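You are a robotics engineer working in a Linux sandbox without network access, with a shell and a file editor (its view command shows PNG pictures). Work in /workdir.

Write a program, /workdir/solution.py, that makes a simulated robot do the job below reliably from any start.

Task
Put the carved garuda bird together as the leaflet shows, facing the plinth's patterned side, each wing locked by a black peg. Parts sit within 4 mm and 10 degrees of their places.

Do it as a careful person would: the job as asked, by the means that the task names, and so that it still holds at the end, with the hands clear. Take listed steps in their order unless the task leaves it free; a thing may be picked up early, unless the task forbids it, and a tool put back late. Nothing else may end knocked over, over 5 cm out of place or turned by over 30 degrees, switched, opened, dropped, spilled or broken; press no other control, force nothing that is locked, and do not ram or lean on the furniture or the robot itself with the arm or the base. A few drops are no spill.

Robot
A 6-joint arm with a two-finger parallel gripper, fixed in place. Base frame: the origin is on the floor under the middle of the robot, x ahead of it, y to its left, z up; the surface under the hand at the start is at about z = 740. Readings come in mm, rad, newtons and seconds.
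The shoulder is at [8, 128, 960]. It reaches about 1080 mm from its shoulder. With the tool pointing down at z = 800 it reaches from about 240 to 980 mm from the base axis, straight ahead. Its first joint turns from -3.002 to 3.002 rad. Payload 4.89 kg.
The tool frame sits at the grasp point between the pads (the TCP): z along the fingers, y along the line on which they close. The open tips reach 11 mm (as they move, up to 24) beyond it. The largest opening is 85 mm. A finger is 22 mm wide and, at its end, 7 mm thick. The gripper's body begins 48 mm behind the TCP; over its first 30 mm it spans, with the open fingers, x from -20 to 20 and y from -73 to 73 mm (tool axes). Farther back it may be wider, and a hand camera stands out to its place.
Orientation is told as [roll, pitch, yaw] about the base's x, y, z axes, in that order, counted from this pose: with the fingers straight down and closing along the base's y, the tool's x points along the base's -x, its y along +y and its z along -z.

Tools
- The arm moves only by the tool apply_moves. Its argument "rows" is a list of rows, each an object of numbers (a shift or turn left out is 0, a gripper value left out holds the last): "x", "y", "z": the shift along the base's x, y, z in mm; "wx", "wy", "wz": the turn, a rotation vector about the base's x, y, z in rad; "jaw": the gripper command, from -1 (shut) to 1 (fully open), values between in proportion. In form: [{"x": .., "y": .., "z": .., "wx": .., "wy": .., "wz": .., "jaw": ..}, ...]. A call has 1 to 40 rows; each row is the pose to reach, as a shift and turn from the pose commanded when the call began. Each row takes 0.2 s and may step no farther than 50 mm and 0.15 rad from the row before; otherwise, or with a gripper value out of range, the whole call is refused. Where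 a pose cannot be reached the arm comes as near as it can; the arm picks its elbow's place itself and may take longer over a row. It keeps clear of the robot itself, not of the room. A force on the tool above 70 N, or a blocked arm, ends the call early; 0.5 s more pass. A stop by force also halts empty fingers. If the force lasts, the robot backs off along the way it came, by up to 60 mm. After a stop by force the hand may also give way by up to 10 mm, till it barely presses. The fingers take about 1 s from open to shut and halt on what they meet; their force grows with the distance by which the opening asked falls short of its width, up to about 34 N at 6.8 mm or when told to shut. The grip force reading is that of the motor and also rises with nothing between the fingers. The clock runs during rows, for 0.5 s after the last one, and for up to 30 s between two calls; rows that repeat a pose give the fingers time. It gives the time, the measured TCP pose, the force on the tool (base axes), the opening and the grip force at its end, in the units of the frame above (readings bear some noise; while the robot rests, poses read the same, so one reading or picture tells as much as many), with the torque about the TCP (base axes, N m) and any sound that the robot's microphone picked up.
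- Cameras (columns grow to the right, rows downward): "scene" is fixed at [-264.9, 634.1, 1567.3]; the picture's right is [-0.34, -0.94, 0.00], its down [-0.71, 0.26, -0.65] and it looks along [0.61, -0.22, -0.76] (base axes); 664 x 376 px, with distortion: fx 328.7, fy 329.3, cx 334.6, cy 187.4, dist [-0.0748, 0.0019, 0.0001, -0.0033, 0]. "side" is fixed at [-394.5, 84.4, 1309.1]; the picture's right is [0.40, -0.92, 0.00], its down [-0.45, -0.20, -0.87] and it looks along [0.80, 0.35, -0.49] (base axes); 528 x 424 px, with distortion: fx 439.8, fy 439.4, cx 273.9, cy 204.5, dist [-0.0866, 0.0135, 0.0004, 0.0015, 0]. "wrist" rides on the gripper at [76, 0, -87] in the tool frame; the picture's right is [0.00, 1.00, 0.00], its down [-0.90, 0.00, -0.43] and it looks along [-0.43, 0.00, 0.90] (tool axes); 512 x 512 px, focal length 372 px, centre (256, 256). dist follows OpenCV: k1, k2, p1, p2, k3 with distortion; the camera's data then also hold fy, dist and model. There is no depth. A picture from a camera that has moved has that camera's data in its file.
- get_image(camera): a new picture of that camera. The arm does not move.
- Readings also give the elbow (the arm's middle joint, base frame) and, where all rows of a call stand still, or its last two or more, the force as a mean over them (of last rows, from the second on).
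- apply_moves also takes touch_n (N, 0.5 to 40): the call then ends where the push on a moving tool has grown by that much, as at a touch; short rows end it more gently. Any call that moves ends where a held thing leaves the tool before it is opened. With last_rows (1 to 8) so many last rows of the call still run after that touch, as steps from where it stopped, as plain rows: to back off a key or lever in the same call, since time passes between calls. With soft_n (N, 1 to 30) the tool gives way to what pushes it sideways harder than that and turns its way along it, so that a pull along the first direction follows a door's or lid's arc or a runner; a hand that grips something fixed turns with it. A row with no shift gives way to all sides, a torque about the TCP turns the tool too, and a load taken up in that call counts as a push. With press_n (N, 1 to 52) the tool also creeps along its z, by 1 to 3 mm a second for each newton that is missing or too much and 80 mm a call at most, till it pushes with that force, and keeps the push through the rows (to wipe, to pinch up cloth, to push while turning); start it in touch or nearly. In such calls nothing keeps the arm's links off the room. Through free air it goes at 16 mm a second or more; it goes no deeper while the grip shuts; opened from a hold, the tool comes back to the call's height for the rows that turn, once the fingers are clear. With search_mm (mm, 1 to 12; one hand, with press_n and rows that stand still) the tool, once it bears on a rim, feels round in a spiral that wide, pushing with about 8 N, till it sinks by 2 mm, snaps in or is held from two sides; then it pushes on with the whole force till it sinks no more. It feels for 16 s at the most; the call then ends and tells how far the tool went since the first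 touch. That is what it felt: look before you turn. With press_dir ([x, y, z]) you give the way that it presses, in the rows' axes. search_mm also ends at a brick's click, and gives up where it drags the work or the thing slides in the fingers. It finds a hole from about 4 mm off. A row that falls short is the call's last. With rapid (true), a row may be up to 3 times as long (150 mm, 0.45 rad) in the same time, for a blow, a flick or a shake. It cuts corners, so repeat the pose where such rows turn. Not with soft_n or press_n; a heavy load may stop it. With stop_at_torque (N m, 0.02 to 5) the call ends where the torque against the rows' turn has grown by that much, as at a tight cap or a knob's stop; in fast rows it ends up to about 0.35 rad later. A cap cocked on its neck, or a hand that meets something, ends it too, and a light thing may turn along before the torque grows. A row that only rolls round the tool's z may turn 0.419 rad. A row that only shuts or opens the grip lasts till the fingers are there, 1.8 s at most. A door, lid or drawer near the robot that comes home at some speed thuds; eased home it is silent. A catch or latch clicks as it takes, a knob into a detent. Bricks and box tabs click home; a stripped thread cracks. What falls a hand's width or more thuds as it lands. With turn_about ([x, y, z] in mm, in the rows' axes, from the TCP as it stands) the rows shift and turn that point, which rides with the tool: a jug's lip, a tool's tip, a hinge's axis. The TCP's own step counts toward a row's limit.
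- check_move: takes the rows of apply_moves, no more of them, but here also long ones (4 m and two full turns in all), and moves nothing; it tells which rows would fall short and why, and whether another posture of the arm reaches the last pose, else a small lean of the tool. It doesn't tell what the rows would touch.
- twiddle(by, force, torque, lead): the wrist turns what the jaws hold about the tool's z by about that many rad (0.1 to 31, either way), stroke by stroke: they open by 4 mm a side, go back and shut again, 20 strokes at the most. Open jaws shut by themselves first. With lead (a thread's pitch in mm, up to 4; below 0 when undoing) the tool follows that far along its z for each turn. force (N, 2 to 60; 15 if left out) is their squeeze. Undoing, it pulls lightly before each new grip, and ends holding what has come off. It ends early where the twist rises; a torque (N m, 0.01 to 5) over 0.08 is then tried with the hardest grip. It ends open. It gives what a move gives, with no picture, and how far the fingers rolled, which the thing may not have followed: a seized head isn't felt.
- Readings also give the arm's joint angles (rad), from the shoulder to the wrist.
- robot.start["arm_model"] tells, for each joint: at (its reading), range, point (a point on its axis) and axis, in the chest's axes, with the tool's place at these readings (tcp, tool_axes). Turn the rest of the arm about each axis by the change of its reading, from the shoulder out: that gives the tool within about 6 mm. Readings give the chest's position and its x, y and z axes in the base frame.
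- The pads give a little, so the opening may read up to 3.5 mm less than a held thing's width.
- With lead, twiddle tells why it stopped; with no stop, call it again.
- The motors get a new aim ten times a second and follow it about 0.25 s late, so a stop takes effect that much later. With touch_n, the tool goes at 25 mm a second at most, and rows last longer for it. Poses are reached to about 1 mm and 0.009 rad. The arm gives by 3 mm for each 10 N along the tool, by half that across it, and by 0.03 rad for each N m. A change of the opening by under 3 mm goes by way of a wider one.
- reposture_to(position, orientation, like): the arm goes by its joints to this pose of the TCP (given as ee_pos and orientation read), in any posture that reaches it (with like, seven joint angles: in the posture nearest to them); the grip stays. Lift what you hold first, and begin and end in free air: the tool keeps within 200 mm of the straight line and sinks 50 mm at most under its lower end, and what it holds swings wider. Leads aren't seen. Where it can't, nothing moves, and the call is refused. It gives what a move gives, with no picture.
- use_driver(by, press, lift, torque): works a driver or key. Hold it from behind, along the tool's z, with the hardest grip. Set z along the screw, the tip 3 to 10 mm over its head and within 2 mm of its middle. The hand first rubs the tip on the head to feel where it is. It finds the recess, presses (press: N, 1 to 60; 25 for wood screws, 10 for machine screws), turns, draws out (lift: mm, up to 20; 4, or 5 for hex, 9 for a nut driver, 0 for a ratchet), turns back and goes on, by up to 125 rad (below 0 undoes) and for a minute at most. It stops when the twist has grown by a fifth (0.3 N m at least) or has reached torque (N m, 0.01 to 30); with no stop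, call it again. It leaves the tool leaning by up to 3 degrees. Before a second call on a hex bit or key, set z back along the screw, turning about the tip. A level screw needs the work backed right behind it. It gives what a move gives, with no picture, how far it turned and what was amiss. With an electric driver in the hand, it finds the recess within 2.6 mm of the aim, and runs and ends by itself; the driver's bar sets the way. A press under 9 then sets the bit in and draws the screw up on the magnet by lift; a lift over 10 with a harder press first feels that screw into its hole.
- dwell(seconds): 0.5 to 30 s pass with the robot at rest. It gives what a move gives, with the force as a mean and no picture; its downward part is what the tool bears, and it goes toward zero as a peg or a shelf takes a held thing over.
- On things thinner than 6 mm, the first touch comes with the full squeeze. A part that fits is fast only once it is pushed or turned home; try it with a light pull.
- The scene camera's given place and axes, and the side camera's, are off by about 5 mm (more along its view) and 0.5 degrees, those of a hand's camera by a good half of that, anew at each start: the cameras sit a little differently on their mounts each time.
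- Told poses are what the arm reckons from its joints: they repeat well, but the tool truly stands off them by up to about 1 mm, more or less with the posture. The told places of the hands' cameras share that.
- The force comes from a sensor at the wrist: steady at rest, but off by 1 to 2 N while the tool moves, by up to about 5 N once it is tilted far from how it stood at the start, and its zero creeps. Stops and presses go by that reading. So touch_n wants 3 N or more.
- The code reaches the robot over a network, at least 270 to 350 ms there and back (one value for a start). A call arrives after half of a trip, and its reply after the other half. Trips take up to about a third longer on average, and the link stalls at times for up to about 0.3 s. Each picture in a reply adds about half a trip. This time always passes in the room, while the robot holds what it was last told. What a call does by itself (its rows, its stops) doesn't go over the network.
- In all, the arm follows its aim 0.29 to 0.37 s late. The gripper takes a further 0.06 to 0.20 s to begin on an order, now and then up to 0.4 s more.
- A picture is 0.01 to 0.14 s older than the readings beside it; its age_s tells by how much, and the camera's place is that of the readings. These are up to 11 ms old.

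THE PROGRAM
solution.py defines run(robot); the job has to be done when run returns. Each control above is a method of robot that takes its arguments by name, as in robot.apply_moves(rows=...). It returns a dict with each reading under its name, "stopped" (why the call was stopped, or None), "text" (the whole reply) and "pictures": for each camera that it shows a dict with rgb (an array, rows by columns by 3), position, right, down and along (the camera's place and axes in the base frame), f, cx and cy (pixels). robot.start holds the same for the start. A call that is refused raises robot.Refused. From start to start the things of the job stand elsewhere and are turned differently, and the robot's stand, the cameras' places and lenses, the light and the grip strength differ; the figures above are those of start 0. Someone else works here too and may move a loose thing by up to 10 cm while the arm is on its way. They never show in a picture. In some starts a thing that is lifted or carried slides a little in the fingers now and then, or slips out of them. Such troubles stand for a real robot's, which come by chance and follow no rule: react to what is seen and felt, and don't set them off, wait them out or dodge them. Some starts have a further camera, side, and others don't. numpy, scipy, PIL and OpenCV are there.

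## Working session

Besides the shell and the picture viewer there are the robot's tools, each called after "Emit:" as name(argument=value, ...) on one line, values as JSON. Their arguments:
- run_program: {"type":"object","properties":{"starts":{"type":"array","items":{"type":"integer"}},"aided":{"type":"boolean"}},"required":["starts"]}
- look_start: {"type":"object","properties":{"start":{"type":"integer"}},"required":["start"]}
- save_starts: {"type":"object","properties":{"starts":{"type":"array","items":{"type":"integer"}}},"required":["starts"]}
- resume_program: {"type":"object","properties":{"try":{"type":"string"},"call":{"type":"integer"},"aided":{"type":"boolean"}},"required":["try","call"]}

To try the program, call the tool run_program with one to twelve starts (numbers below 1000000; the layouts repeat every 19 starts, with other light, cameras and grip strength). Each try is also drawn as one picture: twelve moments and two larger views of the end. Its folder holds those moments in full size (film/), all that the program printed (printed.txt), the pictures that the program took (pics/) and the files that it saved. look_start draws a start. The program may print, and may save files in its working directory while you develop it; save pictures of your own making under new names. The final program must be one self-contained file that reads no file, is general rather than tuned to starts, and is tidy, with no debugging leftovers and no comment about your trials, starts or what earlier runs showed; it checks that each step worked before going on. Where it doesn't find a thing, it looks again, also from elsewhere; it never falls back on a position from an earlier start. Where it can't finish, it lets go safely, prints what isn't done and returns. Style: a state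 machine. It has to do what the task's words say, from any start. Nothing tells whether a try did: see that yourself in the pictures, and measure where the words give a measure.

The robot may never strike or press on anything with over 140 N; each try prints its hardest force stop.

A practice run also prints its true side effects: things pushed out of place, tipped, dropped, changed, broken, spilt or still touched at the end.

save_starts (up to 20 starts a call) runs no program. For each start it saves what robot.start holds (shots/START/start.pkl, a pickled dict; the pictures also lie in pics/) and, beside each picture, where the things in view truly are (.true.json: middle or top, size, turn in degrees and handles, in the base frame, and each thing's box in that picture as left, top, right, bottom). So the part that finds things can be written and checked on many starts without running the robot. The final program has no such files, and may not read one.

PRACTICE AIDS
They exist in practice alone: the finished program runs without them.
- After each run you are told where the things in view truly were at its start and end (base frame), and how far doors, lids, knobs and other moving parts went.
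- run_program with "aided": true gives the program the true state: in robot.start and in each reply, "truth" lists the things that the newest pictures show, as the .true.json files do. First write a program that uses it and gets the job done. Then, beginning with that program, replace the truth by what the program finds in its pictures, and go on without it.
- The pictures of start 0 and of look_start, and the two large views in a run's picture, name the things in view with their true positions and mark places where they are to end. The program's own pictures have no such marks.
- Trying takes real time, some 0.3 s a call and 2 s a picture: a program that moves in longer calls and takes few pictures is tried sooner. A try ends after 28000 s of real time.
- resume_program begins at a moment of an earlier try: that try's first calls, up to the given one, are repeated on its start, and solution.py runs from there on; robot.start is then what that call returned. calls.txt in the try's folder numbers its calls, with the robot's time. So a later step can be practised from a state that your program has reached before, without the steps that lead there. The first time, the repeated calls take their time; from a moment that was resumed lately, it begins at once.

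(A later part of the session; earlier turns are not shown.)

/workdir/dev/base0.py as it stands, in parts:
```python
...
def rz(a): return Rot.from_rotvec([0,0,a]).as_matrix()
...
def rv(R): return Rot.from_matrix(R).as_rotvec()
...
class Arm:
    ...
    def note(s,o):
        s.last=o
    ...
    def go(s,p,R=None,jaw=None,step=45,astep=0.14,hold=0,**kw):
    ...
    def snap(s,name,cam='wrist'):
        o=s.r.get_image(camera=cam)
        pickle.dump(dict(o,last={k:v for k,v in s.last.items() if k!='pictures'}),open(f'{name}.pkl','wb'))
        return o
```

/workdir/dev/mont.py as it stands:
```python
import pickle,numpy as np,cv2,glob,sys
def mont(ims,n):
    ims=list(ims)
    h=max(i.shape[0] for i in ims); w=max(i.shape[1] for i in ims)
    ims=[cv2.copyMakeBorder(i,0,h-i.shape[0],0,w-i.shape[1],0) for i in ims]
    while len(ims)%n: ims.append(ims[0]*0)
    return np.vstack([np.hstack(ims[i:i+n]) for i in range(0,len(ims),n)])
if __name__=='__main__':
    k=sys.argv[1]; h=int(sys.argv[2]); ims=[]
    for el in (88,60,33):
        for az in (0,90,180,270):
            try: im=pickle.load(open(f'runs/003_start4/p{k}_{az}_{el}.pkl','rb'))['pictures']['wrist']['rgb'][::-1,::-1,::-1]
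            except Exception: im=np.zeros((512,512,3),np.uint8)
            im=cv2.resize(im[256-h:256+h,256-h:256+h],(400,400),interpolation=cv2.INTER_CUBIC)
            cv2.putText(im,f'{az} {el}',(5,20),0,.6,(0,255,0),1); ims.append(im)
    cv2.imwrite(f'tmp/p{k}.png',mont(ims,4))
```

```bash
cd /workdir && python3 -c "
import pickle,numpy as np,glob
from scipy.spatial.transform import Rotation as Rot
np.set_printoptions(precision=3,suppress=True,linewidth=160)
R0=np.diag([-1.,1,-1])
def m(o,p):
    R=Rot.from_euler('xyz',o['orientation']).as_matrix()@R0
    return np.r_[R.T@(p['position']-o['ee_pos']),R.T@p['right'],R.T@p['along']]
A=np.array([m(d,d['pictures']['wrist']) for d in [pickle.load(open(f'shots/{s}/start.pkl','rb')) for s in range(19)]])
print(A.mean(0),A.std(0))
A=np.array([m(d['last'],d['pictures']['wrist']) for d in [pickle.load(open(f,'rb')) for f in glob.glob('runs/003*/p*.pkl')]])
print(np.median(A,0),A.std(0)); print(A[:10])
"; python3 - <<'EOF'
import sys; sys.path.insert(0,'/workdir/dev')
from mont import *
ims=[cv2.resize(pickle.load(open(f'/workdir/shots/{s}/start.pkl','rb'))['pictures']['wrist']['rgb'][:,:,::-1],(300,300),interpolation=cv2.INTER_AREA) for s in range(19)]
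cv2.imwrite('/workdir/tmp/w.png',mont(ims,5))
EOF
```

```text
[ 76.286  -0.051 -86.88    0.      1.     -0.     -0.431   0.      0.903] [0.487 0.525 0.184 0.001 0.    0.001 0.001 0.001 0.001]
[ 76.242   0.154 -86.851  -0.001   1.      0.     -0.431  -0.      0.902] [0.534 0.472 0.277 0.001 0.    0.001 0.001 0.001 0.001]
[[ 77.227  -0.114 -87.246  -0.001   1.     -0.001  -0.432   0.      0.902]
 [ 76.242  -0.467 -87.131  -0.002   1.      0.     -0.428  -0.001   0.904]
 [ 77.141  -0.43  -87.129   0.      1.     -0.     -0.43    0.      0.903]
 [ 75.998  -0.458 -86.951  -0.      1.      0.001  -0.43   -0.002   0.903]
 [ 76.876   0.089 -87.08   -0.      1.     -0.001  -0.432   0.001   0.902]
 [ 76.092   0.912 -86.767  -0.002   1.      0.002  -0.43   -0.003   0.903]
 [ 76.046   0.397 -86.683   0.      1.      0.002  -0.431  -0.001   0.902]
 [ 75.421  -0.05  -86.51    0.001   1.      0.003  -0.429  -0.002   0.904]
 [ 76.755   0.318 -86.669   0.001   1.     -0.001  -0.431   0.001   0.902]
 [ 76.954  -0.158 -86.603   0.001   1.     -0.003  -0.432   0.003   0.902]]
```

View /workdir/tmp/w.png

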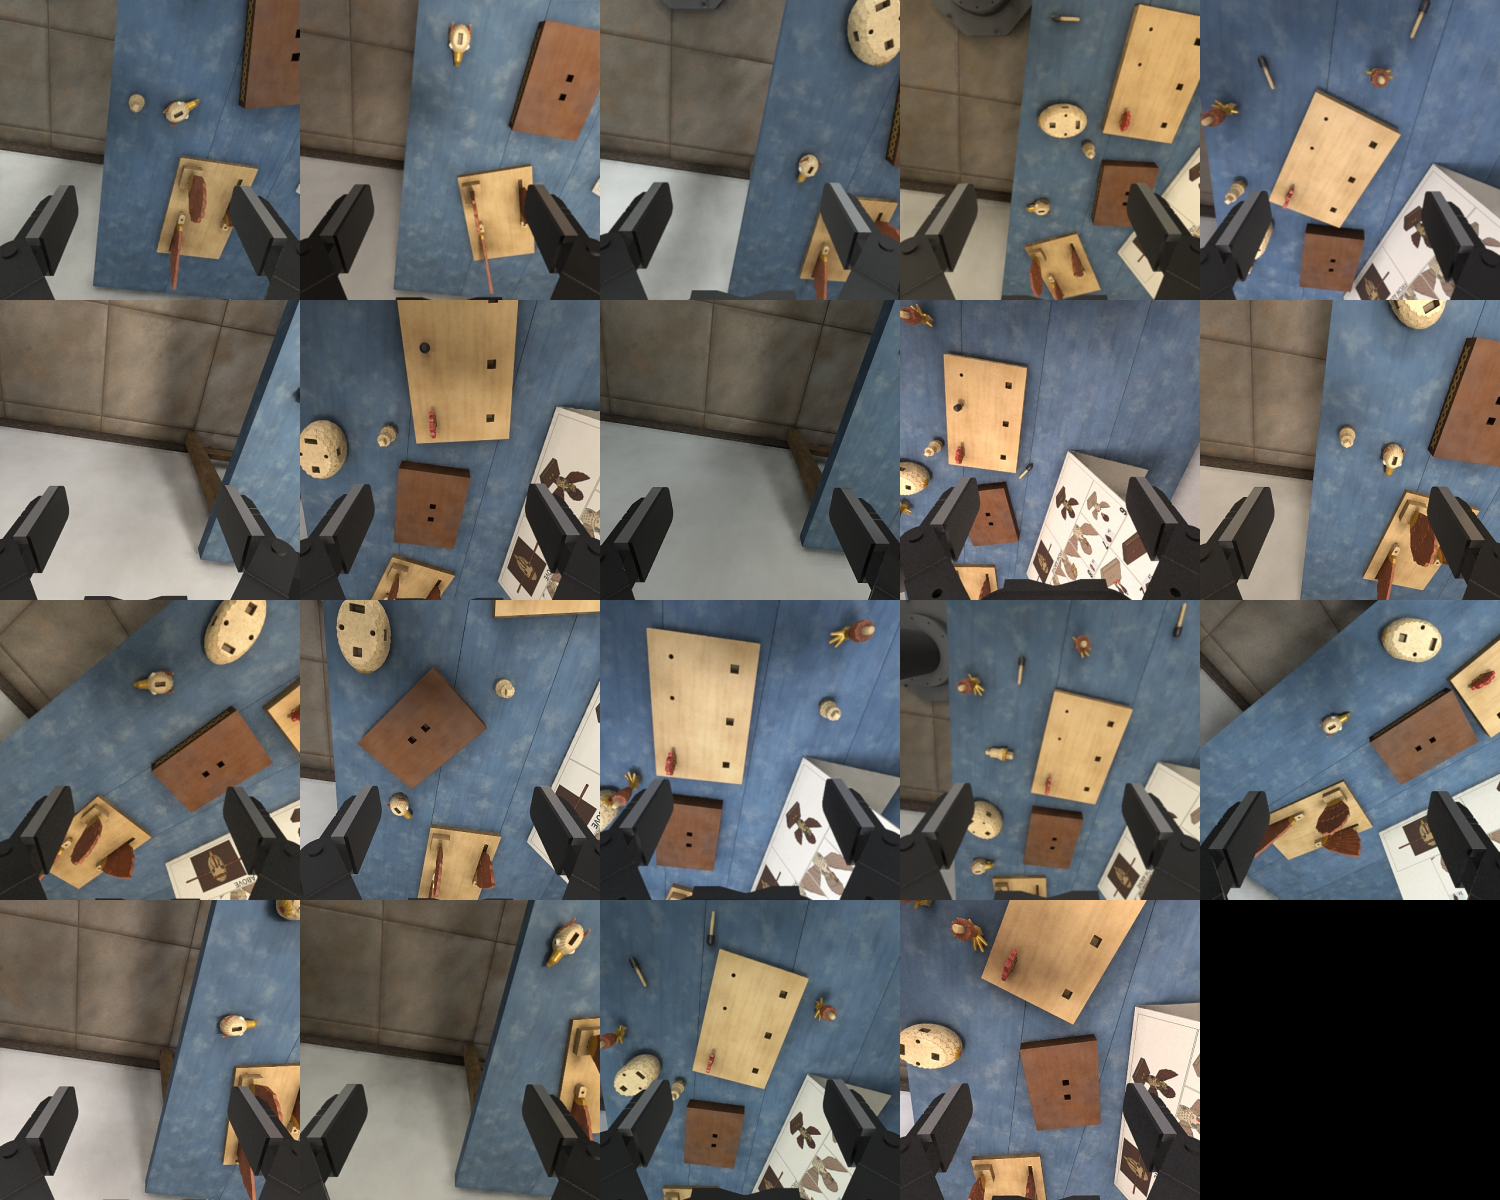

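```bash
mkdir -p /workdir/src && cd /workdir && cat > src/a_geometry.py <<'EOF'
import itertools

import cv2
import numpy as np
from scipy import ndimage
from scipy.spatial import ConvexHull
from scipy.spatial.transform import Rotation

# ----------------------------------------------------------------------------
# Geometry. Poses are 4 x 4 matrices; lengths are in mm and angles in rad.
# ----------------------------------------------------------------------------

EX, EY, EZ = np.eye(3)
DEG = np.pi / 180


def pose(rotation=None, position=(0, 0, 0)):
    out = np.eye(4)
    if rotation is not None:
        out[:3, :3] = rotation
    out[:3, 3] = position
    return out


def shift(x=0.0, y=0.0, z=0.0):
    return pose(None, (x, y, z))


def turn(vector, about=(0, 0, 0)):
    """The turn by a rotation vector about a point."""
    rotation = cv2.Rodrigues(np.asarray(vector, float))[0]
    return pose(rotation, about - rotation @ about)


def inverse(frame):
    return pose(frame[:3, :3].T, -frame[:3, :3].T @ frame[:3, 3])


def apply(frame, points):
    return np.asarray(points, float) @ frame[:3, :3].T + frame[:3, 3]


def unit(vectors):
    vectors = np.asarray(vectors, float)
    return vectors / np.maximum(np.linalg.norm(vectors, axis=-1, keepdims=True), 1e-12)


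def length(vector):
    return float(np.linalg.norm(vector))


def wrap(angle):
    return (angle + np.pi) % (2 * np.pi) - np.pi


def turn_between(start, end):
    """The rotation vector, in base axes, that takes one pose's axes to another's."""
    return Rotation.from_matrix(end[:3, :3] @ start[:3, :3].T).as_rotvec()


def turn_onto(source, target):
    """The shortest rotation vector that takes one direction to another."""
    axis = np.cross(source, target)
    angle = np.arctan2(length(axis), np.dot(source, target))
    if length(axis) < 1e-9:
        axis = np.cross(source, EY if abs(source[1]) < 0.9 else EX)
    return unit(axis) * angle


def blend(start, end, share):
    rotation = turn(turn_between(start, end) * share)[:3, :3] @ start[:3, :3]
    return pose(rotation, start[:3, 3] + share * (end[:3, 3] - start[:3, 3]))


def yaw_of(frame):
    return np.arctan2(frame[1, 0] - frame[0, 1], frame[0, 0] + frame[1, 1])


def tilt_of(frame):
    return np.arccos(np.clip(frame[2, 2], -1, 1))


def upright(position, yaw):
    return shift(*position) @ turn(yaw * EZ)


def heading(angle):
    return np.array([np.cos(angle), np.sin(angle), 0.0])
EOF
cat dev/base0.py - > solution.py <<'EOF'
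def run(robot):
    a=Arm(robot)
    rng=np.random.default_rng(0)
    c=np.array([370,517,768.])
    R=rz(np.radians(81))@R0
    p0=c+[0,0,70]
    a.go(p0+[0,-50,130],R); a.go(p0)
    def pr(o):
        p,Rm=a.pose(o); print(o['clock'],np.round(a.p-p0,2),np.round(p-a.p,2),np.round(rv(Rm@a.R.T),3),o['force'])
    for i in range(14):
        o=a.go(p0+rng.normal(size=3)*12,Rot.from_rotvec(rng.normal(size=3)*.03).as_matrix()@R); pr(o)
        if i<4:
            o=robot.dwell(seconds=0.5); a.note(o); pr(o)
        a.snap(f's{i}')
    print('small')
    a.go(p0,R)
    for i in range(14):
        o=a.go(a.p+([0.2,0,0] if i<7 else [0,0,-1])); pr(o)
        a.snap(f's{i+14}')
    a.go(p0+[-100,-60,130],R);a.go([0,520,900],R)
    for j in (1,.6,.3,0,-.3,-.5,-.7,-.85,-1):
        o=a.go(a.p,jaw=j); print(j,o['width'],o['grip_force'],o['clock']); a.snap(f'j{j}')
    print(robot.check_move(rows=[dict(x=0,y=-400,z=0)]))
    print(robot.check_move(rows=[dict(x=0,y=-40,z=0)]))
EOF
```

```text
(no output)
```

Emit:
run_program(starts=[4])

```text
start 4: the program ran to its end; ended at 80 s after 85 calls; force stops 0; side effects: none; picture: runs/004_start4/film.png
truly, at the start (base frame, mm): bird plinth middle [370.0, 517.0, 754.0], turned -9.0 degrees; carved bird body middle [287.0, 373.0, 768.0], turned 66.0 degrees; bird leg middle [-17.0, 601.0, 780.0], turned 170.0 degrees; carved wing middle [637.0, 501.0, 793.0], turned -179.0 degrees; black locking peg middle [-85.0, 650.0, 746.0], turned -109.0 degrees; bird leg middle [32.0, 372.0, 780.0], turned -16.0 degrees; carved wing middle [738.0, 408.0, 793.0], turned 1.0 degrees; black locking peg middle [-18.0, 439.0, 746.0], turned -76.0 degrees; fan-shaped tail middle [589.0, 400.0, 807.0], turned 1.0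 degrees; bird neck middle [178.0, 359.0, 768.0], turned -53.0 degrees; beaked bird head middle [396.0, 324.0, 756.0], turned 63.0 degrees; red crest middle [185.0, 453.0, 773.0], turned -27.0 degrees; leg holder middle [137.0, 525.0, 751.0], turned -27.0 degrees; bird leaflet middle [365.0, 714.0, 873.0], turned -23.0 degrees
truly, at the end (base frame, mm): bird plinth middle [370.0, 517.0, 754.0], turned -9.0 degrees; carved bird body middle [287.0, 373.0, 768.0], turned 66.0 degrees; bird leg middle [-17.0, 601.0, 780.0], turned 170.0 degrees; carved wing middle [637.0, 501.0, 793.0], turned -179.0 degrees; black locking peg middle [-85.0, 650.0, 746.0], turned -109.0 degrees; bird leg middle [32.0, 372.0, 780.0], turned -16.0 degrees; carved wing middle [738.0, 408.0, 793.0], turned 1.0 degrees; black locking peg middle [-18.0, 439.0, 746.0], turned -76.0 degrees; fan-shaped tail middle [589.0, 400.0, 807.0], turned 1.0 degrees; bird neck middle [178.0, 359.0, 768.0], turned -53.0 degrees; beaked bird head middle [396.0, 324.0, 756.0], turned 63.0 degrees; red crest middle [185.0, 453.0, 773.0], turned -27.0 degrees; leg holder middle [137.0, 525.0, 751.0], turned -27.0 degrees; bird leaflet middle [365.0, 714.0, 873.0], turned -23.0 degrees
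.85 -1.56  9.41] [ 0.15 -0.34  0.09] [ 0.001 -0.001 -0.003] [0.0, 0.3, 0.1]
23.0 [16.15  9.38  3.17] [0.05 0.02 0.13] [-0.002 -0.002  0.   ] [0.0, -0.1, 0.2]
24.7 [21.62 15.78  4.29] [ 0.28 -0.08  0.01] [0.003 0.    0.002] [-0.1, -0.1, 0.4]
26.4 [-15.46   4.74   5.16] [ 0.46 -0.44  0.34] [ 0.001 -0.002  0.004] [0.3, -0.8, -0.3]
28.1 [ -5.24 -14.04  20.87] [-0.16  0.04 -0.47] [ 0.004 -0.001  0.002] [-0.1, 0.4, -0.1]
29.8 [19.   15.84  7.6 ] [-0.4  -0.34  0.1 ] [0.001 0.001 0.003] [-0.3, 0.2, 0.0]
31.5 [12.05 -7.41 21.86] [-0.25 -0.09  0.24] [0.002 0.001 0.002] [0.1, 0.2, 0.3]
33.1 [ 0.59 24.03  2.26] [0.51 0.07 0.14] [-0.002 -0.001  0.003] [0.5, -0.1, 0.5]
small
35.9 [0.2 0.  0. ] [0.1 0.  0.1] [-0.002  0.002 -0.002] [0.1, 0.4, -0.2]
37.6 [0.4 0.  0. ] [-0.1  0.   0.1] [-0.002  0.002 -0.002] [0.1, 0.3, 0.4]
39.3 [0.6 0.  0. ] [-0.3  0.   0.1] [-0.002  0.002 -0.002] [0.1, 0.7, 0.4]
41.0 [0.8 0.  0. ] [-0.5  0.   0.1] [-0.002  0.002 -0.002] [0.2, 0.8, 0.2]
42.6 [1. 0. 0.] [-0.7  0.   0.1] [-0.002  0.002 -0.002] [-0.4, 0.6, 0.7]
44.3 [1.2 0.  0. ] [0. 0. 0.] [-0.002  0.002 -0.002] [-0.1, 0.4, 0.1]
45.9 [1.4 0.  0. ] [-0.3  0.   0. ] [-0.002  0.002 -0.002] [-0.2, 0.4, 0.1]
47.6 [ 1.4  0.  -1. ] [-0.1 -0.2  0.1] [-0.002  0.002 -0.002] [0.1, 0.2, 0.3]
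49.2 [ 1.4  0.  -2. ] [-0.2  0.   0.2] [-0.002  0.002 -0.002] [0.5, 0.6, 0.5]
50.9 [ 1.4  0.  -3. ] [-0.5 -0.2  0. ] [-0.002  0.002 -0.002] [-0.2, 0.5, 0.3]
52.5 [ 1.4  0.  -4. ] [-0.1 -0.1  0. ] [-0.002  0.002 -0.002] [0.7, 0.4, 0.6]
54.2 [ 1.4  0.  -5. ] [-0.1 -0.4  0.2] [-0.002  0.002 -0.002] [0.3, -0.3, 0.2]
55.8 [ 1.4  0.  -6. ] [-0.2 -0.2  0.3] [-0.002  0.002 -0.002] [0.0, 0.1, 0.4]
57.5 [ 1.4  0.  -7. ] [-0.3 -0.3  0. ] [-0.002  0.002 -0.002] [0.4, 0.3, 0.5]
1 85.2 0.0 63.5
0.6 68.4 0.0 65.5
0.3 55.2 0.0 67.5
0 42.4 0.1 69.5
-0.3 30.4 0.1 71.6
-0.5 21.2 0.1 73.6
-0.7 12.4 0.1 75.7
-0.85 6.8 0.0 77.5
-1 0.0 26.3 79.3
{'stopped': None, 'text': "would fall short: row 1 (row 1: the arm would meet the robot's body; short by 214.0 mm and 0.0 rad; no clear posture reaches the last pose from here; it does with the tool turned by [-0.419, -0.314, 0.0] rad about the base axes)", 'would fall short': "row 1 (row 1: the arm would meet the robot's body; short by 214.0 mm and 0.0 rad; no clear posture reaches the last pose from here; it does with the tool turned by [-0.419, -0.314, 0.0] rad about the base axes)", 'pictures': {}}
{'stopped': None, 'text': 'every row is in reach', 'every row is in reach': '', 'pictures': {}}
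```

```bash
cd /workdir && cat > src/b_shapes.py <<'EOF'


# ----------------------------------------------------------------------------
# Shapes: every thing is a set of coloured convex solids with holes in them.
# ----------------------------------------------------------------------------

BLUE, WOOD, BROWN, RED, GOLD, BLACK, WHITE, HOLE = range(8)


class Solid:
    """The convex hull of some points, with its faces and edges."""

    def __init__(self, points, colour):
        points = np.unique(np.round(np.asarray(points, float), 6), axis=0)
        hull = ConvexHull(points)
        _, first, face = np.unique(np.round(hull.equations, 3) + 0.0, axis=0,
                                   return_index=True, return_inverse=True)
        face = face.ravel()
        self.colour = colour
        self.planes = hull.equations[first]
        self.vertices = points[hull.vertices]
        self.centre = (points.min(0) + points.max(0)) / 2
        self.radius = np.linalg.norm(points - self.centre, axis=1).max()
        ends, sides = [], []
        for i, (corners, neighbours) in enumerate(zip(hull.simplices, hull.neighbors)):
            for k, j in enumerate(neighbours):
                if i < j and face[i] != face[j]:
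                    ends.append(points[np.delete(corners, k)])
                    sides.append((face[i], face[j]))
        self.ends, self.sides = np.array(ends), np.array(sides)

    def outline(self, eye):
        """The edges that bound the solid as seen from a point, and their outward ways."""
        front = self.planes[:, :3] @ eye + self.planes[:, 3] > 0
        ends = self.ends[front[self.sides[:, 0]] != front[self.sides[:, 1]]]
        out = unit(np.cross(ends[:, 0] - eye, ends[:, 1] - eye))
        return ends, out * np.sign(out @ (eye - self.vertices.mean(0)))[:, None]

    def entry(self, eye, rays):
        """How far along each ray the solid begins; infinite where the ray misses it."""
        speed = rays @ self.planes[:, :3].T
        speed[np.abs(speed) < 1e-9] = 1e-9
        at = -(self.planes[:, :3] @ eye + self.planes[:, 3]) / speed
        enter = np.where(speed < 0, at, -np.inf).max(1)
        leave = np.where(speed > 0, at, np.inf).min(1)
        return np.where((enter < leave) & (enter > 0), enter, np.inf)

    def distance(self, points):
        """A lower bound of each point's distance from the solid; below 0 inside."""
        return (points @ self.planes[:, :3].T + self.planes[:, 3]).max(1)


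class Hole:
    """The convex mouth of a hole in a flat face."""

    def __init__(self, rim, normal=EZ):
        self.vertices = np.asarray(rim, float)
        self.normal = np.asarray(normal, float)
        self.centre = self.vertices.mean(0)
        self.ends = np.stack([self.vertices, np.roll(self.vertices, -1, 0)], 1)

    def faces(self, eye):
        return unit(eye - self.centre) @ self.normal > 0.3


class Shape:
    def __init__(self, solids, holes=()):
        self.solids, self.holes = list(solids), list(holes)
        self.vertices = np.vstack([solid.vertices for solid in self.solids])
        self.centre = (self.vertices.min(0) + self.vertices.max(0)) / 2
        self.radius = np.linalg.norm(self.vertices - self.centre, axis=1).max()


def ring(radius, z, x=0.0, y=0.0, radius_y=None, count=24):
    angle = np.arange(count) * 2 * np.pi / count
    return np.c_[x + radius * np.cos(angle), y + (radius_y or radius) * np.sin(angle),
                 np.full(count, z)]


def rectangle(width, depth, z, x=0.0, y=0.0):
    return np.array([(x + i * width / 2, y + j * depth / 2, z)
                     for i, j in ((-1, -1), (1, -1), (1, 1), (-1, 1))])


def block(colour, *layers, x=0.0, y=0.0):
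    """A solid through rectangular layers (width, depth, z)."""
    return Solid(np.vstack([rectangle(*layer, x, y) for layer in layers]), colour)


def box(colour, xs, ys, zs):
    return Solid(list(itertools.product(xs, ys, zs)), colour)


def turned(colour, *layers):
    """A solid through round layers (radius, z)."""
    return Solid(np.vstack([ring(*layer) for layer in layers]), colour)


def oval(colour, *layers):
    """A solid through elliptic layers (half width, half depth, z)."""
    return Solid(np.vstack([ring(a, z, radius_y=b, count=32) for a, b, z in layers]), colour)


def rod(colour, start, start_radius, end, end_radius):
    """A tapered rod with round ends."""
    ball = np.vstack([ring(np.cos(a), np.sin(a), count=10) for a in np.array([0, 40, 75]) * DEG])
    ball = apply(turn(turn_onto(EZ, unit(np.subtract(end, start)))), ball)
    return Solid(np.vstack([start - ball * start_radius, end + ball * end_radius]), colour)


def plate(colour, thickness, outline):
    """A flat solid with a convex outline in the x-z plane."""
    return Solid([(x, side * thickness / 2, z) for x, z in outline for side in (-1, 1)], colour)


class Thing:
    """A shape at a pose."""

    def __init__(self, kind, frame, shape=None):
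        self.kind, self.pose = kind, frame
        self.shape = shape or SHAPES[kind]

    @property
    def centre(self):
        return apply(self.pose, self.shape.centre)

    def at(self, frame):
        return Thing(self.kind, frame, self.shape)

    def distance(self, points, within=30.0):
        """The least distance of the points from the thing, up to a limit."""
        local = apply(inverse(self.pose), points)
        local = local[np.linalg.norm(local - self.shape.centre, axis=1) < self.shape.radius + within]
        least = within
        for solid in self.shape.solids if len(local) else ():
            near = local[np.linalg.norm(local - solid.centre, axis=1) < solid.radius + least]
            if len(near):
                least = min(least, solid.distance(near).min())
        return least


def cast(things, eye, rays):
    """For each unit ray from the eye: how far off the first solid is, and its colour."""
    depth, colour = np.full(len(rays), np.inf), np.full(len(rays), BLUE)
    for thing in things:
        origin = apply(inverse(thing.pose), eye)
        local = rays @ thing.pose[:3, :3]
        way = thing.shape.centre - origin
        if not (way @ way - (local @ way) ** 2 < thing.shape.radius ** 2).any():
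            continue
        for solid in thing.shape.solids:
            way = solid.centre - origin
            near = np.flatnonzero(way @ way - (local @ way) ** 2 < solid.radius ** 2)
            if len(near):
                entry = solid.entry(origin, local[near])
                first = entry < depth[near]
                depth[near[first]], colour[near[first]] = entry[first], solid.colour
    return depth, colour
EOF
cat > src/c_parts.py <<'EOF'
def plinth_shape(h=11.0,s=15.0,y=4.0):
    return Shape([block(BROWN,(170,120,0),(170,120,28))],[Hole(rectangle(h,h,28,i*s,y)) for i in (-1,1)])
SHAPES={'plinth':plinth_shape()}
EOF
cat > dev/vis0.py <<'EOF'
class View:
    def __init__(self, pic, told=None):
        self.rgb=pic['rgb'].astype(np.float32)
        R=Rotation.from_matrix(np.c_[pic['right'],pic['down'],pic['along']]).as_matrix()
        self.told=pose(R,pic['position']) if told is None else told
        self.pose=self.told.copy()
        self.f=pic['f']; self.c=np.array([pic['cx'],pic['cy']])-0.5
    @property
    def eye(self): return self.pose[:3,3]
    def project(self,P):
        q=apply(inverse(self.pose),P); return q[...,:2]/q[...,2:]*self.f+self.c
    def sample(self,uv):
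        uv=uv.astype(np.float32)
        return cv2.remap(self.rgb,uv[...,0],uv[...,1],cv2.INTER_CUBIC,borderMode=cv2.BORDER_REPLICATE)
def contour(thing,view,others=(),spacing=3.):
    eye=apply(inverse(thing.pose),view.eye)
    E,O,C=[],[],[]
    for s in thing.shape.solids:
        e,o=s.outline(eye); E.append(e);O.append(o);C.append(np.full(len(e),s.colour))
    for h in thing.shape.holes:
        if h.faces(eye):
            e=h.ends; o=unit(np.cross(e[:,0]-eye,e[:,1]-eye)); o*=np.sign(o@(eye-h.centre))[:,None]
            E.append(e);O.append(o);C.append(np.full(len(e),HOLE))
    E=apply(thing.pose,np.vstack(E));O=np.vstack(O)@thing.pose[:3,:3].T;C=np.concatenate(C)
    uv=view.project(E); L=np.linalg.norm(uv[:,1]-uv[:,0],axis=1)
    cum=np.r_[0,np.cumsum(L)]; t=np.arange(spacing/2,cum[-1],spacing); i=np.searchsorted(cum,t)-1
    a=((t-cum[i])/L[i])[:,None]
    P=E[i,0]*(1-a)+E[i,1]*a; O=O[i]; C=C[i]
    d=np.linalg.norm(P-view.eye,axis=1)
    uv=view.project(P); tang=unit(view.project(E[i,1])-view.project(E[i,0])); n=np.c_[-tang[:,1],tang[:,0]]
    n*=np.sign(((view.project(P+O*.1)-uv)*n).sum(1))[:,None]
    px=(d/view.f)[:,None]
    ths=[thing,*others]
    dep,col=cast(ths,view.eye,unit(np.vstack([P-O*px*.1,P+O*px*1.5,P-O*px*1.5])-view.eye))
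    N=len(P); cin=np.where(C==HOLE,HOLE,col[2*N:]); cout=col[N:2*N]
    ok=(dep[:N]>d-1.0)&(cin!=cout)&(cin==C)&(uv>4).all(1)&(uv<507).all(1)
    return P[ok],uv[ok],n[ok],cin[ok],cout[ok]
def search(view,uv,n,reach):
    s=np.arange(-reach-1,reach+1.01,.5)
    t=np.c_[-n[:,1],n[:,0]]
    prof=sum(view.sample(uv[:,None]+n[:,None]*s[None,:,None]+k*t[:,None]) for k in(-1,0,1))/3
    g=np.linalg.norm(prof[:,2:]-prof[:,:-2],axis=2); g=ndimage.gaussian_filter1d(g,1.0,axis=1); s=s[1:-1]
    k=np.clip((g*np.exp(-.5*(s/reach/.8)**2)).argmax(1),1,len(s)-2); r=np.arange(len(k))
    for _ in range(2): k=np.clip(k+np.where(g[r,k+1]>g[r,k],1,np.where(g[r,k-1]>g[r,k],-1,0)),1,len(s)-2)
    a,b,c=g[r,k-1],g[r,k],g[r,k+1]
    ok=(b>=a)&(b>=c)&(b>5)
    return s[k]+.25*(a-c)/np.minimum(a-2*b+c,-1e-6),ok
def measure(thing,view,reach,others=(),spacing=3.):
    P,uv,n,ci,co=contour(thing,view,others,spacing)
    if len(P)==0: return P,uv,n,ci
    s,ok=search(view,uv,n,reach)
    return P[ok],(uv+n*s[:,None])[ok],n[ok],ci[ok]
def overlay(view,things,h=256,z=2,c=None,flip=True):
    c=np.array([256,256]) if c is None else np.round(c).astype(int)
    im=cv2.getRectSubPix(view.rgb,(2*h,2*h),(c[0]-.5,c[1]-.5))
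    im=np.clip(cv2.resize(im,None,fx=z,fy=z,interpolation=cv2.INTER_CUBIC),0,255).astype(np.uint8)[:,:,::-1].copy()
    for t in things:
        P,uv,n,ci,co=contour(t,view,[o for o in things if o is not t],2.)
        for p in (uv-c+h+.5)*z-.5: cv2.circle(im,tuple(np.round(p).astype(int)),0,(0,255,0),-1)
    return im[::-1,::-1].copy() if flip else im
def vec2pose(x): return shift(*x[:3])@turn(x[3:6])
EOF
cat > dev/load0.py <<'EOF'
import glob,pickle,sys,json,time
sys.path.insert(0,'/workdir/dev')
for f in ('src/a_geometry.py','src/b_shapes.py','src/c_parts.py','dev/vis0.py'): exec(compile(open('/workdir/'+f).read(),f,'exec'))
from scipy.optimize import least_squares
from mont import mont
np.set_printoptions(precision=2,suppress=True,linewidth=170)
R0=np.diag([-1.,1,-1])
def toolpose(o): return pose(Rotation.from_euler('xyz',o['orientation']).as_matrix()@R0,o['ee_pos'])
a_=np.arcsin(.4305)
MOUNT=pose(np.array([[0,1,0],[-np.cos(a_),0,-np.sin(a_)],[-np.sin(a_),0,np.cos(a_)]]).T,[76.25,0,-86.85])
EOF
cat > dev/cal0.py <<'EOF'
exec(open('/workdir/dev/load0.py').read())
pl=Thing('plinth',upright((370,517,740),-9*DEG))
def pnp(v):
    for reach in (12,6,3,2):
        P,q,n,ci=measure(pl,v,reach); T=v.pose.copy()
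        def f(x):
            v.pose=T@vec2pose(x); return ((v.project(P)-q)*n).sum(1)
        r=least_squares(f,np.zeros(6),loss='cauchy',f_scale=reach/6,x_scale=[1,1,1,.01,.01,.01]); f(r.x)
    return np.median(np.abs(r.fun)),np.median(r.fun[ci==HOLE])
for i in range(28):
    d=pickle.load(open(f'runs/004_start4/s{i}.pkl','rb')); v=View(d['pictures']['wrist'])
    e=pnp(v); B=toolpose(d['last'])@MOUNT
    c=apply(inverse(v.pose),[370,517,768])
    print(i,np.array(e),'told',apply(v.told,c)-[370,517,768],turn_between(v.pose,v.told)*1000,'ee',apply(B,c)-[370,517,768],turn_between(v.pose,B)*1000)
EOF
python3 dev/cal0.py; head -12 runs/004_start4/printed.txt
```

```text
0 [0.2  0.09] told [1.65 3.08 0.66] [-8.16 -0.14 -9.59] ee [1.79 2.73 0.59] [-8.9   0.72 -8.77]
1 [0.09 0.12] told [1.73 3.42 0.58] [-8.56  1.1  -8.45] ee [2.01 2.98 0.47] [-9.44  2.96 -7.68]
2 [0.15 0.11] told [1.73 3.11 0.65] [-8.71  0.5  -9.13] ee [2.39 2.82 0.68] [-9.2   1.28 -9.01]
3 [0.26 0.19] told [ 1.66  4.84 -0.11] [-24.02  14.83   2.71] ee [ 2.19  4.52 -0.24] [-24.13  17.4    2.92]
4 [ 0.16 -0.03] told [1.65 3.43 0.61] [-7.1   0.6  -8.38] ee [2.49 3.17 0.26] [-7.35  1.31 -8.16]
5 [0.19 0.47] told [1.88 3.16 0.7 ] [-7.74 -0.66 -9.14] ee [2.57 2.37 0.24] [-10.09   0.8   -9.72]
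6 [0.16 0.38] told [1.72 3.05 0.81] [-8.71 -0.42 -9.25] ee [1.98 2.91 0.63] [-8.22  0.44 -8.11]
7 [0.1  0.05] told [1.41 3.34 0.57] [-7.44 -0.49 -8.14] ee [2.26 2.97 0.55] [-8.76 -0.14 -7.34]
8 [0.13 0.13] told [1.75 3.38 0.51] [-8.27  0.06 -7.41] ee [1.74 2.71 0.47] [-7.95  2.66 -5.38]
9 [0.16 0.13] told [1.84 2.85 0.76] [-7.38  0.85 -9.33] ee [2.66 2.59 0.53] [-7.84  1.74 -9.41]
10 [0.13 0.33] told [1.66 3.2  0.52] [-8.39 -0.63 -8.04] ee [2.   2.95 0.09] [-8.18 -0.06 -7.3 ]
11 [0.12 0.16] told [1.74 3.27 0.43] [-8.27  0.74 -7.3 ] ee [1.91 2.55 0.38] [-9.9   3.3  -5.77]
12 [0.18 0.4 ] told [1.72 3.24 0.49] [-9.57 -0.07 -8.8 ] ee [1.84 2.96 0.24] [-9.43  1.67 -9.06]
13 [0.14 0.29] told [1.83 3.11 0.78] [-6.5  1.5 -7.1] ee [2.5  2.67 0.93] [-8.56  2.43 -5.9 ]
14 [0.15 0.04] told [1.95 3.12 0.47] [-7.13 -0.26 -9.73] ee [2.1  2.49 0.51] [-8.97  1.26 -9.1 ]
15 [ 0.15 -0.04] told [1.88 3.1  0.45] [-7.24 -0.42 -9.73] ee [2.12 2.48 0.48] [-9.08  1.17 -9.12]
16 [0.16 0.15] told [1.88 3.09 0.45] [-7.09 -0.22 -9.7 ] ee [2.13 2.46 0.49] [-8.93  1.37 -9.1 ]
17 [0.17 0.13] told [1.89 3.11 0.45] [-7.27 -0.17 -9.63] ee [2.14 2.48 0.48] [-9.11  1.41 -9.03]
18 [0.16 0.07] told [1.88 3.1  0.44] [-7.18 -0.35 -9.72] ee [2.13 2.48 0.48] [-9.03  1.23 -9.12]
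19 [0.19 0.25] told [1.86 3.25 0.51] [-8.18  0.05 -9.27] ee [2.24 2.96 0.37] [-9.77  1.5  -8.8 ]
20 [0.18 0.24] told [1.85 3.23 0.49] [-7.93 -0.14 -9.33] ee [2.13 2.94 0.35] [-9.51  1.3  -8.86]
21 [0.17 0.24] told [1.55 3.27 0.63] [-8.05 -0.36 -9.3 ] ee [2.32 2.79 0.5 ] [-9.56  0.58 -8.94]
22 [0.16 0.33] told [1.69 3.31 0.67] [-7.5   1.12 -8.95] ee [2.3  3.01 0.62] [-9.18  2.43 -8.58]
23 [0.17 0.33] told [1.99 3.16 0.6 ] [-7.83  0.07 -9.11] ee [1.97 2.85 0.44] [-9.63  1.53 -8.65]
24 [0.2  0.38] told [1.67 3.15 0.6 ] [-8.   -1.13 -9.12] ee [2.31 2.94 0.45] [-9.69  0.08 -8.96]
25 [0.18 0.41] told [1.82 3.11 0.48] [-7.98  0.27 -9.25] ee [2.36 2.63 0.64] [-9.56  1.53 -9.09]
26 [0.18 0.43] told [1.77 3.09 0.68] [-7.79  0.07 -9.28] ee [2.26 2.8  0.73] [-9.42  1.57 -9.06]
27 [0.18 0.25] told [1.72 3.23 0.48] [-7.38 -0.59 -9.19] ee [2.11 2.73 0.43] [-9.08  0.88 -8.82]
6.0 [ 1.51 -1.59  7.69] [-0.11 -0.21  0.11] [ 0.001 -0.002  0.001] [0.2, 0.4, -0.2]
7.4 [ 1.51 -1.59  7.69] [-0.31 -0.11  0.11] [ 0.001 -0.002  0.001] [0.4, 0.3, -0.2]
9.0 [15.65 11.36 -8.44] [-0.35  0.14 -0.36] [-0.002  0.004  0.001] [-0.3, 0.0, 0.4]
10.3 [15.65 11.36 -8.44] [-0.15  0.24 -0.16] [0.    0.003 0.001] [-0.3, 0.1, 0.6]
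12.2 [-27.9   -2.63 -14.95] [0.1  0.13 0.15] [-0.003 -0.006  0.001] [-0.1, 0.3, 0.1]
13.4 [-27.9   -2.63 -14.95] [0.3  0.13 0.25] [-0.003 -0.005  0.001] [0.3, 0.8, 0.3]
15.1 [ 4.94 12.51 -1.54] [ 0.06 -0.51  0.44] [-0.001  0.003 -0.   ] [-0.1, 0.3, 0.1]
16.4 [ 4.94 12.51 -1.54] [ 0.16 -0.21  0.44] [ 0.001  0.003 -0.   ] [0.0, 0.0, 0.2]
18.0 [10.84  1.13 -8.92] [ 0.46 -0.03  0.02] [0.002 0.001 0.004] [0.0, 0.6, -0.3]
19.6 [-12.12  -2.51  -1.91] [ 0.02 -0.19  0.01] [-0.001 -0.002 -0.   ] [0.4, 0.0, -0.3]
21.4 [-7.85 -1.56  9.41] [ 0.15 -0.34  0.09] [ 0.001 -0.001 -0.003] [0.0, 0.3, 0.1]
23.0 [16.15  9.38  3.17] [0.05 0.02 0.13] [-0.002 -0.002  0.   ] [0.0, -0.1, 0.2]
```

```bash
cd /workdir && cat > dev/cal1.py <<'EOF'
exec(open('/workdir/dev/load0.py').read())
pl=Thing('plinth',upright((370,517,740),-9*DEG))
files=sorted(glob.glob('runs/003_start4/p0_*.pkl'))+['runs/004_start4/s0.pkl','runs/004_start4/s2.pkl']
for mode in ('ee','told'):
  for usef in (1,0):
    V=[]
    for fn in files:
        d=pickle.load(open(fn,'rb')); V.append(View(d['pictures']['wrist'],toolpose(d['last'])@MOUNT if mode=='ee' else None))
    x=np.zeros(13); T0=upright((370,517,740),-9*DEG); pl.pose=T0
    for reach in (14,8,4,3,2):
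        M=[measure(pl,v,reach) for v in V]; M=[(apply(inverse(pl.pose),m[0]),)+m[1:] for m in M]
        def f(x,split=False):
            pl.pose=T0@vec2pose(x[6:]); r=[]
            for v,(P,q,n,ci) in zip(V,M):
                v.f=372.2+x[12]*usef; v.pose=v.told@vec2pose(x); r.append(((v.project(apply(pl.pose,P))-q)*n).sum(1))
            return r if split else np.concatenate(r)
        x=least_squares(f,x,loss='cauchy',f_scale=reach/4,x_scale=[1,1,1,.01,.01,.01]*2+[1]).x
        r=f(x,1)
    print(mode,x*([1,1,1,1e3,1e3,1e3]*2+[1]),np.array([np.median(abs(a)) for a in r]))
pickle.dump(vec2pose(x),open('tmp/delta4.pkl','wb'))
# ee versus camera offset in base frame
for fn in sorted(glob.glob('runs/003_start4/p*_60.pkl')):
    d=pickle.load(open(fn,'rb')); v=View(d['pictures']['wrist']); T=v.told@inverse(MOUNT); E=toolpose(d['last'])
    print(fn[16:],E[:3,3]-T[:3,3],turn_between(T,E)*1000,d['last']['joint angles'])
EOF
python3 dev/cal1.py | head -24
```

```text
ee [ 2.   -3.98 -0.52 -6.09 -0.65 -2.05 -0.24  0.22 -0.14 -3.21 -0.32 -5.81 -0.19] [0.39 0.24 0.36 0.2  0.19 0.25 0.29 0.38 0.16 0.28 0.42 0.42]
ee [ 2.   -4.   -0.6  -6.18 -0.65 -2.09 -0.24  0.22 -0.16 -3.25 -0.33 -5.78  0.  ] [0.4  0.24 0.36 0.2  0.19 0.25 0.3  0.38 0.17 0.28 0.42 0.42]
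told [ 1.72 -4.13 -1.41 -8.08  1.58 -4.71 -0.68  0.66  0.25 -1.18 -0.88 -2.95  1.18] [0.18 0.31 0.19 0.28 0.26 0.22 0.19 0.18 0.13 0.24 0.3  0.39]
told [ 1.72 -3.98 -0.91 -7.49  1.61 -4.56 -0.68  0.66  0.33 -1.03 -0.85 -3.09  0.  ] [0.18 0.31 0.19 0.27 0.25 0.22 0.19 0.17 0.12 0.25 0.3  0.37]
p0_0_60.pkl [ 0.59 -0.2  -0.22] [-0.74  0.5   0.72] [0.859, 0.442, 0.0, 1.859, 2.347, 1.637, 1.011]
p0_180_60.pkl [ 0.11 -0.65 -0.09] [-1.34  0.59  0.66] [0.757, 0.48, 0.0, 1.761, 2.192, 1.508, -2.232]
p0_90_60.pkl [ 0.36 -0.32 -0.17] [0.14 2.1  0.99] [0.77, 0.407, 0.0, 1.918, 2.388, 1.525, -0.641]
p10_0_60.pkl [ 0.24 -0.24 -0.09] [-1.2   0.29 -0.43] [0.452, 0.241, 0.0, 2.283, 2.594, 1.525, -0.648]
p10_180_60.pkl [ 0.9  -0.25 -0.04] [0.39 2.14 1.3 ] [0.497, 0.281, 0.0, 2.169, 2.375, 1.611, 2.539]
p10_270_60.pkl [ 0.34 -0.77 -0.03] [-1.52  0.47 -0.46] [0.515, 0.258, 0.0, 2.244, 2.543, 1.644, 0.981]
p10_90_60.pkl [ 0.37 -0.47  0.11] [-0.85  1.78  1.42] [0.44, 0.258, 0.0, 2.21, 2.421, 1.503, -2.236]
p11_0_60.pkl [ 0.55 -0.48 -0.03] [-1.96  1.58 -0.1 ] [1.056, 0.239, 0.0, 2.189, 2.424, 1.653, 1.524]
p11_180_60.pkl [ 0.4  -0.6   0.04] [ 0.35  0.95 -0.03] [0.969, 0.215, 0.0, 2.222, 2.435, 1.491, -1.707]
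p11_90_60.pkl [ 0.36 -0.44  0.18] [0.11 1.5  1.2 ] [1.012, 0.211, 0.0, 2.26, 2.548, 1.569, -0.093]
p1_0_60.pkl [ 0.2  -0.39 -0.18] [-2.05  1.02  0.88] [0.691, 0.15, 0.0, 2.358, 2.583, 1.536, -0.459]
p1_270_60.pkl [ 0.67 -0.55 -0.14] [-1.96  0.17  0.38] [0.754, 0.173, 0.0, 2.311, 2.519, 1.644, 1.171]
p1_90_60.pkl [ 0.02 -0.53 -0.05] [-0.59  2.51  0.12] [0.668, 0.168, 0.0, 2.286, 2.414, 1.496, -2.058]
p2_0_60.pkl [ 0.54 -0.46  0.2 ] [-0.5   0.96  1.78] [1.445, 0.463, 0.0, 1.826, 2.293, 1.494, -1.524]
p2_180_60.pkl [ 0.6  -0.64 -0.46] [-1.56  1.15  1.37] [1.508, 0.48, 0.0, 1.791, 2.264, 1.653, 1.679]
p2_270_60.pkl [ 0.31 -0.42 -0.35] [-0.12  1.24 -0.52] [1.478, 0.45, 0.0, 1.873, 2.409, 1.578, 0.084]
p3_0_60.pkl [ 0.47 -0.56  0.45] [-1.06  2.03  1.99] [0.517, 0.812, 0.0, 1.068, 1.808, 1.532, -2.648]
p3_180_60.pkl [ 0.47 -0.47 -0.68] [-1.63  1.56  1.09] [0.557, 0.691, 0.0, 1.302, 2.021, 1.587, 0.539]
p3_270_60.pkl [ 0.6  -0.13  0.1 ] [0.21 2.13 1.65] [0.515, 0.698, 0.0, 1.286, 2.0, 1.548, -1.072]
p3_90_60.pkl [ 0.48 -0.5   0.21] [0.57 2.03 1.69] [0.569, 0.77, 0.0, 1.15, 1.906, 1.593, 2.121]
```

```bash
cd /workdir && cat > dev/pshapes.py <<'EOF'
def leg(t=10.,th=14.,fr=8.,fz=17.,sr=5.2,sz=33.,r0=6.5,r1=9.5,z1=45.,r2=11.,z2=57.,r3=10.,z3=66.,dr=4.,dz=79.,dc=2.8,ty=-24.,tz=16.5,sx=9.,sy=-19.,by=13.,ta=3.,tb=1.8,t0=19.):
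    S=[block(WOOD,(t,t,0),(t,t,th)),turned(GOLD,(fr,th),(fr,fz),(sr,fz+3)),turned(GOLD,(sr,fz),(sr,sz+1)),
       turned(BROWN,(r0,sz),(r1,45),(r2,57),(r3,z3)),turned(WOOD,(dr,z3),(dr,dz),(dc,81))]
    S+=[rod(GOLD,(0,0,t0),ta,(x,y,tz),tb) for x,y in((0,ty),(sx,sy),(-sx,sy),(0,by))]
    return Shape(S)
def body(a0=22.,b0=30.,a1=27.,b1=41.,a2=28.,b2=45.,a3=27.,b3=43.,a4=22.,b4=35.,px=17.,py=4.,pr=2.9,ny=-19.,nw=10.5,ty=25.,tw=15.5,td=7.5,mw=12.5,m0=33.,m1=45.,mx=27.5,fz=32.,fr=11.):
    S=[oval(WOOD,(a0,b0,0),(a1,b1,14),(a2,b2,30),(a3,b3,44),(a4,b4,56)),
       Solid(apply(shift(0,0,fz)@turn(EX*np.pi/2),np.vstack([ring(fr,38),ring(fr,43),ring(4,47)])),GOLD)]
    H=[Hole(ring(pr,56,i*px,py,count=16)) for i in(-1,1)]+[Hole(rectangle(nw,nw,56,0,ny)),Hole(rectangle(tw,td,56,0,ty))]
    return Shape(S,H)
def neck(t=10.,th=12.,r0=12.5,z0=18.,r1=12.,r2=9.,z2=31.,r3=9.,z3=44.,u=8.,uz=54.,uc=6.):
    return Shape([block(WOOD,(t,t,0),(t,t,th)),turned(GOLD,(r0,th),(r0,z0)),turned(WOOD,(r0,z0),(r1,22),(r2,z2)),turned(WOOD,(r2,z2),(r3,z3)),block(WOOD,(u,u,z3),(u,u,uz),(uc,uc,56))])
def head(a0=10.,b0=12.,a1=14.5,b1=18.,a2=16.,b2=19.5,a3=14.,b3=17.5,a4=10.,b4=12.,sw=6.6,sl=14.6,sy=0.,k0=7.5,kz0=17.,ky=-30.,kz=16.,k1=5.5,jy=-37.5,jz=11.,j1=3.,ex=13.,ey=20.,ez=26.,fx=15.,fy=0.,fz=16.):
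    S=[oval(WOOD,(a0,b0,0),(a1,b1,7),(a2,b2,16),(a3,b3,25),(a4,b4,32)),rod(GOLD,(0,-14,kz0),k0,(0,ky,kz),k1),rod(GOLD,(0,ky,kz),k1-.5,(0,jy,jz),j1)]
    S+=[rod(BROWN,(i*fx,fy,fz),2.5,(i*ex,ey,ez),1.5) for i in(-1,1)]+[rod(WHITE,(i*11,-10,21),4,(i*12,-10.5,21),4) for i in(-1,1)]
    return Shape(S,[Hole(rectangle(sw,sl,32,0,sy))])
def peg(r=2.7,tz=3.5,tr=1.,hz=32.,hr=6.,cz=43.,cr=3.):
    return Shape([turned(WOOD,(tr,0),(r,tz),(r,hz)),turned(BLACK,(hr,hz),(hr,cz),(cr,47))])
def plinth(h=11.0,s=15.0,y=4.0): return plinth_shape(h,s,y)
EOF
cat > dev/pfit.py <<'EOF'
exec(open('/workdir/dev/load0.py').read()); exec(open('dev/pshapes.py').read())
import inspect
D=pickle.load(open('tmp/delta4.pkl','rb'))
def views(pat):
    V=[]
    for fn in sorted(glob.glob(pat)):
        v=View(pickle.load(open(fn,'rb'))['pictures']['wrist']); v.pose=v.told=v.told@D; v.name=fn; V.append(v)
    return V
def pfit(fn,V,T0,h,prior=2.,reaches=(6,3,2,2),free=(1,1,1,1,1,1),others=()):
    sig=inspect.signature(fn).parameters; names=list(sig); p0=np.array([sig[n].default for n in names])
    x=np.zeros(6+len(p0)+2*len(V)); th=Thing('x',T0,fn()); c0=V[0].c.copy(); cache={}
    for reach in reaches:
        M=[]
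        for v in V:
            P,q,n,ci=measure(th,v,reach,others,spacing=2.); uv=v.project(P)
            parts=th.shape.solids+th.shape.holes
            sup=np.array([np.abs((v.project(apply(th.pose,s.vertices))@n.T).max(0)-(uv*n).sum(1))+ (np.abs(s.distance(apply(inverse(th.pose),P))) if hasattr(s,'planes') else 0)+9*(ci!=getattr(s,'colour',HOLE)) for s in parts])
            M.append((q,n,sup.argmin(0)))
        def f(x):
            key=tuple(x[6:6+len(p0)])
            if key not in cache: cache[key]=fn(*(p0+x[6:6+len(p0)]))
            th.shape=cache[key]; th.pose=T0@vec2pose(x[:6]*[1,1,1,.02,.02,.02]*free); r=[]
            for k,(v,(q,n,si)) in enumerate(zip(V,M)):
                v.c=c0+x[6+len(p0)+2*k:][:2]
                sup=np.array([(v.project(apply(th.pose,s.vertices))@n.T).max(0) for s in th.shape.solids+th.shape.holes])
                r.append(sup[si,np.arange(len(si))]-(q*n).sum(1))
            r=np.concatenate(r); s=reach/5
            return np.r_[np.sign(r)*s*np.sqrt(np.log1p((r/s)**2)),x[:6]*.1,x[6:6+len(p0)]/prior,x[6+len(p0):]*1.5]
        r=least_squares(f,x,max_nfev=8,diff_step=None,jac=lambda x:np.array([(f(x+e*.02)-f0)/.02 for f0 in [f(x)] for e in np.eye(len(x))]).T); x=r.x; f(x)
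    print(fn.__name__,th.pose[:3,3],yaw_of(th.pose)/DEG,tilt_of(th.pose)/DEG,np.median(abs(r.fun)))
    print('  ',','.join(f'{n}={v:.2f}' for n,v in zip(names,p0+x[6:6+len(p0)])))
    return [cv2.resize(overlay(v,[th],h,4,v.project(th.centre)),(400,400),interpolation=cv2.INTER_AREA) for v in V],th
if __name__=='__main__':
    R='runs/003_start4/'; out=[]
    pfit(plinth,views(R+'p0_*'),upright((370,517,740),-9*DEG),256)
    out+=pfit(body,views(R+'p1_*'),upright((287,373,740),66*DEG)@shift(0,1,0),120)[0][:4]
    out+=pfit(leg,views(R+'p2_*'),upright((-17,601,740),170*DEG)@shift(0,5,0),100)[0][:4]
    out+=pfit(neck,[v for v in views(R+'p9_*') if '_0_88' not in v.name and '_90_88' not in v.name],upright((178,359,740),-53*DEG),70)[0][:4]
    out+=pfit(head,views(R+'p10_*'),upright((396,324,740),63*DEG)@shift(0,10,0),80)[0][:4]
    pfit(peg,views(R+'p7_*'),upright((-18,439,746),-76*DEG)@turn(EX*np.pi/2)@shift(0,0,-23.5),80)
    cv2.imwrite('tmp/fit.png',mont(out,4))
EOF
time python3 dev/pfit.py
```

```text
plinth [369.43 517.78 740.31] -9.024306510510826 0.03314769402001501 0.20078809116321306
   h=10.71,s=15.06,y=4.95
body [285.91 373.68 740.12] 66.18969783400792 0.32157636493828645 0.2914797669713751
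   a0=23.51,b0=32.24,a1=29.64,b1=44.07,a2=30.64,b2=46.78,a3=29.05,b3=43.50,a4=24.29,b4=35.58,px=18.09,py=4.21,pr=2.87,ny=-19.92,nw=10.65,ty=26.24,tw=16.62,td=7.68,mw=12.50,m0=33.00,m1=45.00,mx=27.50,fz=32.29,fr=12.23
leg [-18.47 596.22 741.32] 170.4327477165879 0.10357864682131844 0.2841230774865215
   t=9.86,th=17.11,fr=7.85,fz=17.15,sr=5.05,sz=30.93,r0=4.86,r1=8.86,z1=45.00,r2=11.20,z2=57.00,r3=9.85,z3=65.86,dr=4.06,dz=78.06,dc=2.00,ty=-22.99,tz=17.89,sx=8.07,sy=-17.95,by=12.58,ta=2.49,tb=1.94,t0=19.95
neck [177.35 359.55 741.33] -52.67406457588707 0.2697377693340706 0.2608935750048576
   t=10.30,th=12.93,r0=12.47,z0=19.49,r1=11.88,r2=8.76,z2=30.14,r3=9.32,z3=43.52,u=8.15,uz=53.44,uc=5.07
head [387.06 329.08 740.15] 63.534430362939155 1.1537702340485498 0.26001260372577684
   a0=11.10,b0=15.11,a1=14.78,b1=18.66,a2=15.75,b2=20.01,a3=14.46,b3=18.17,a4=10.08,b4=13.00,sw=6.43,sl=14.63,sy=-0.39,k0=7.37,kz0=15.97,ky=-29.45,kz=17.52,k1=5.93,jy=-36.15,jz=12.35,j1=3.77,ex=12.66,ey=18.68,ez=26.39,fx=14.00,fy=1.88,fz=15.69
peg [  4.6  445.19 746.7 ] -76.89095292980689 90.05522139127298 0.15342930629873794
   r=2.53,tz=2.18,tr=1.20,hz=32.08,hr=5.84,cz=42.88,cr=2.81
real	0m35.252s
user	0m48.173s
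sys	0m0.546s
```

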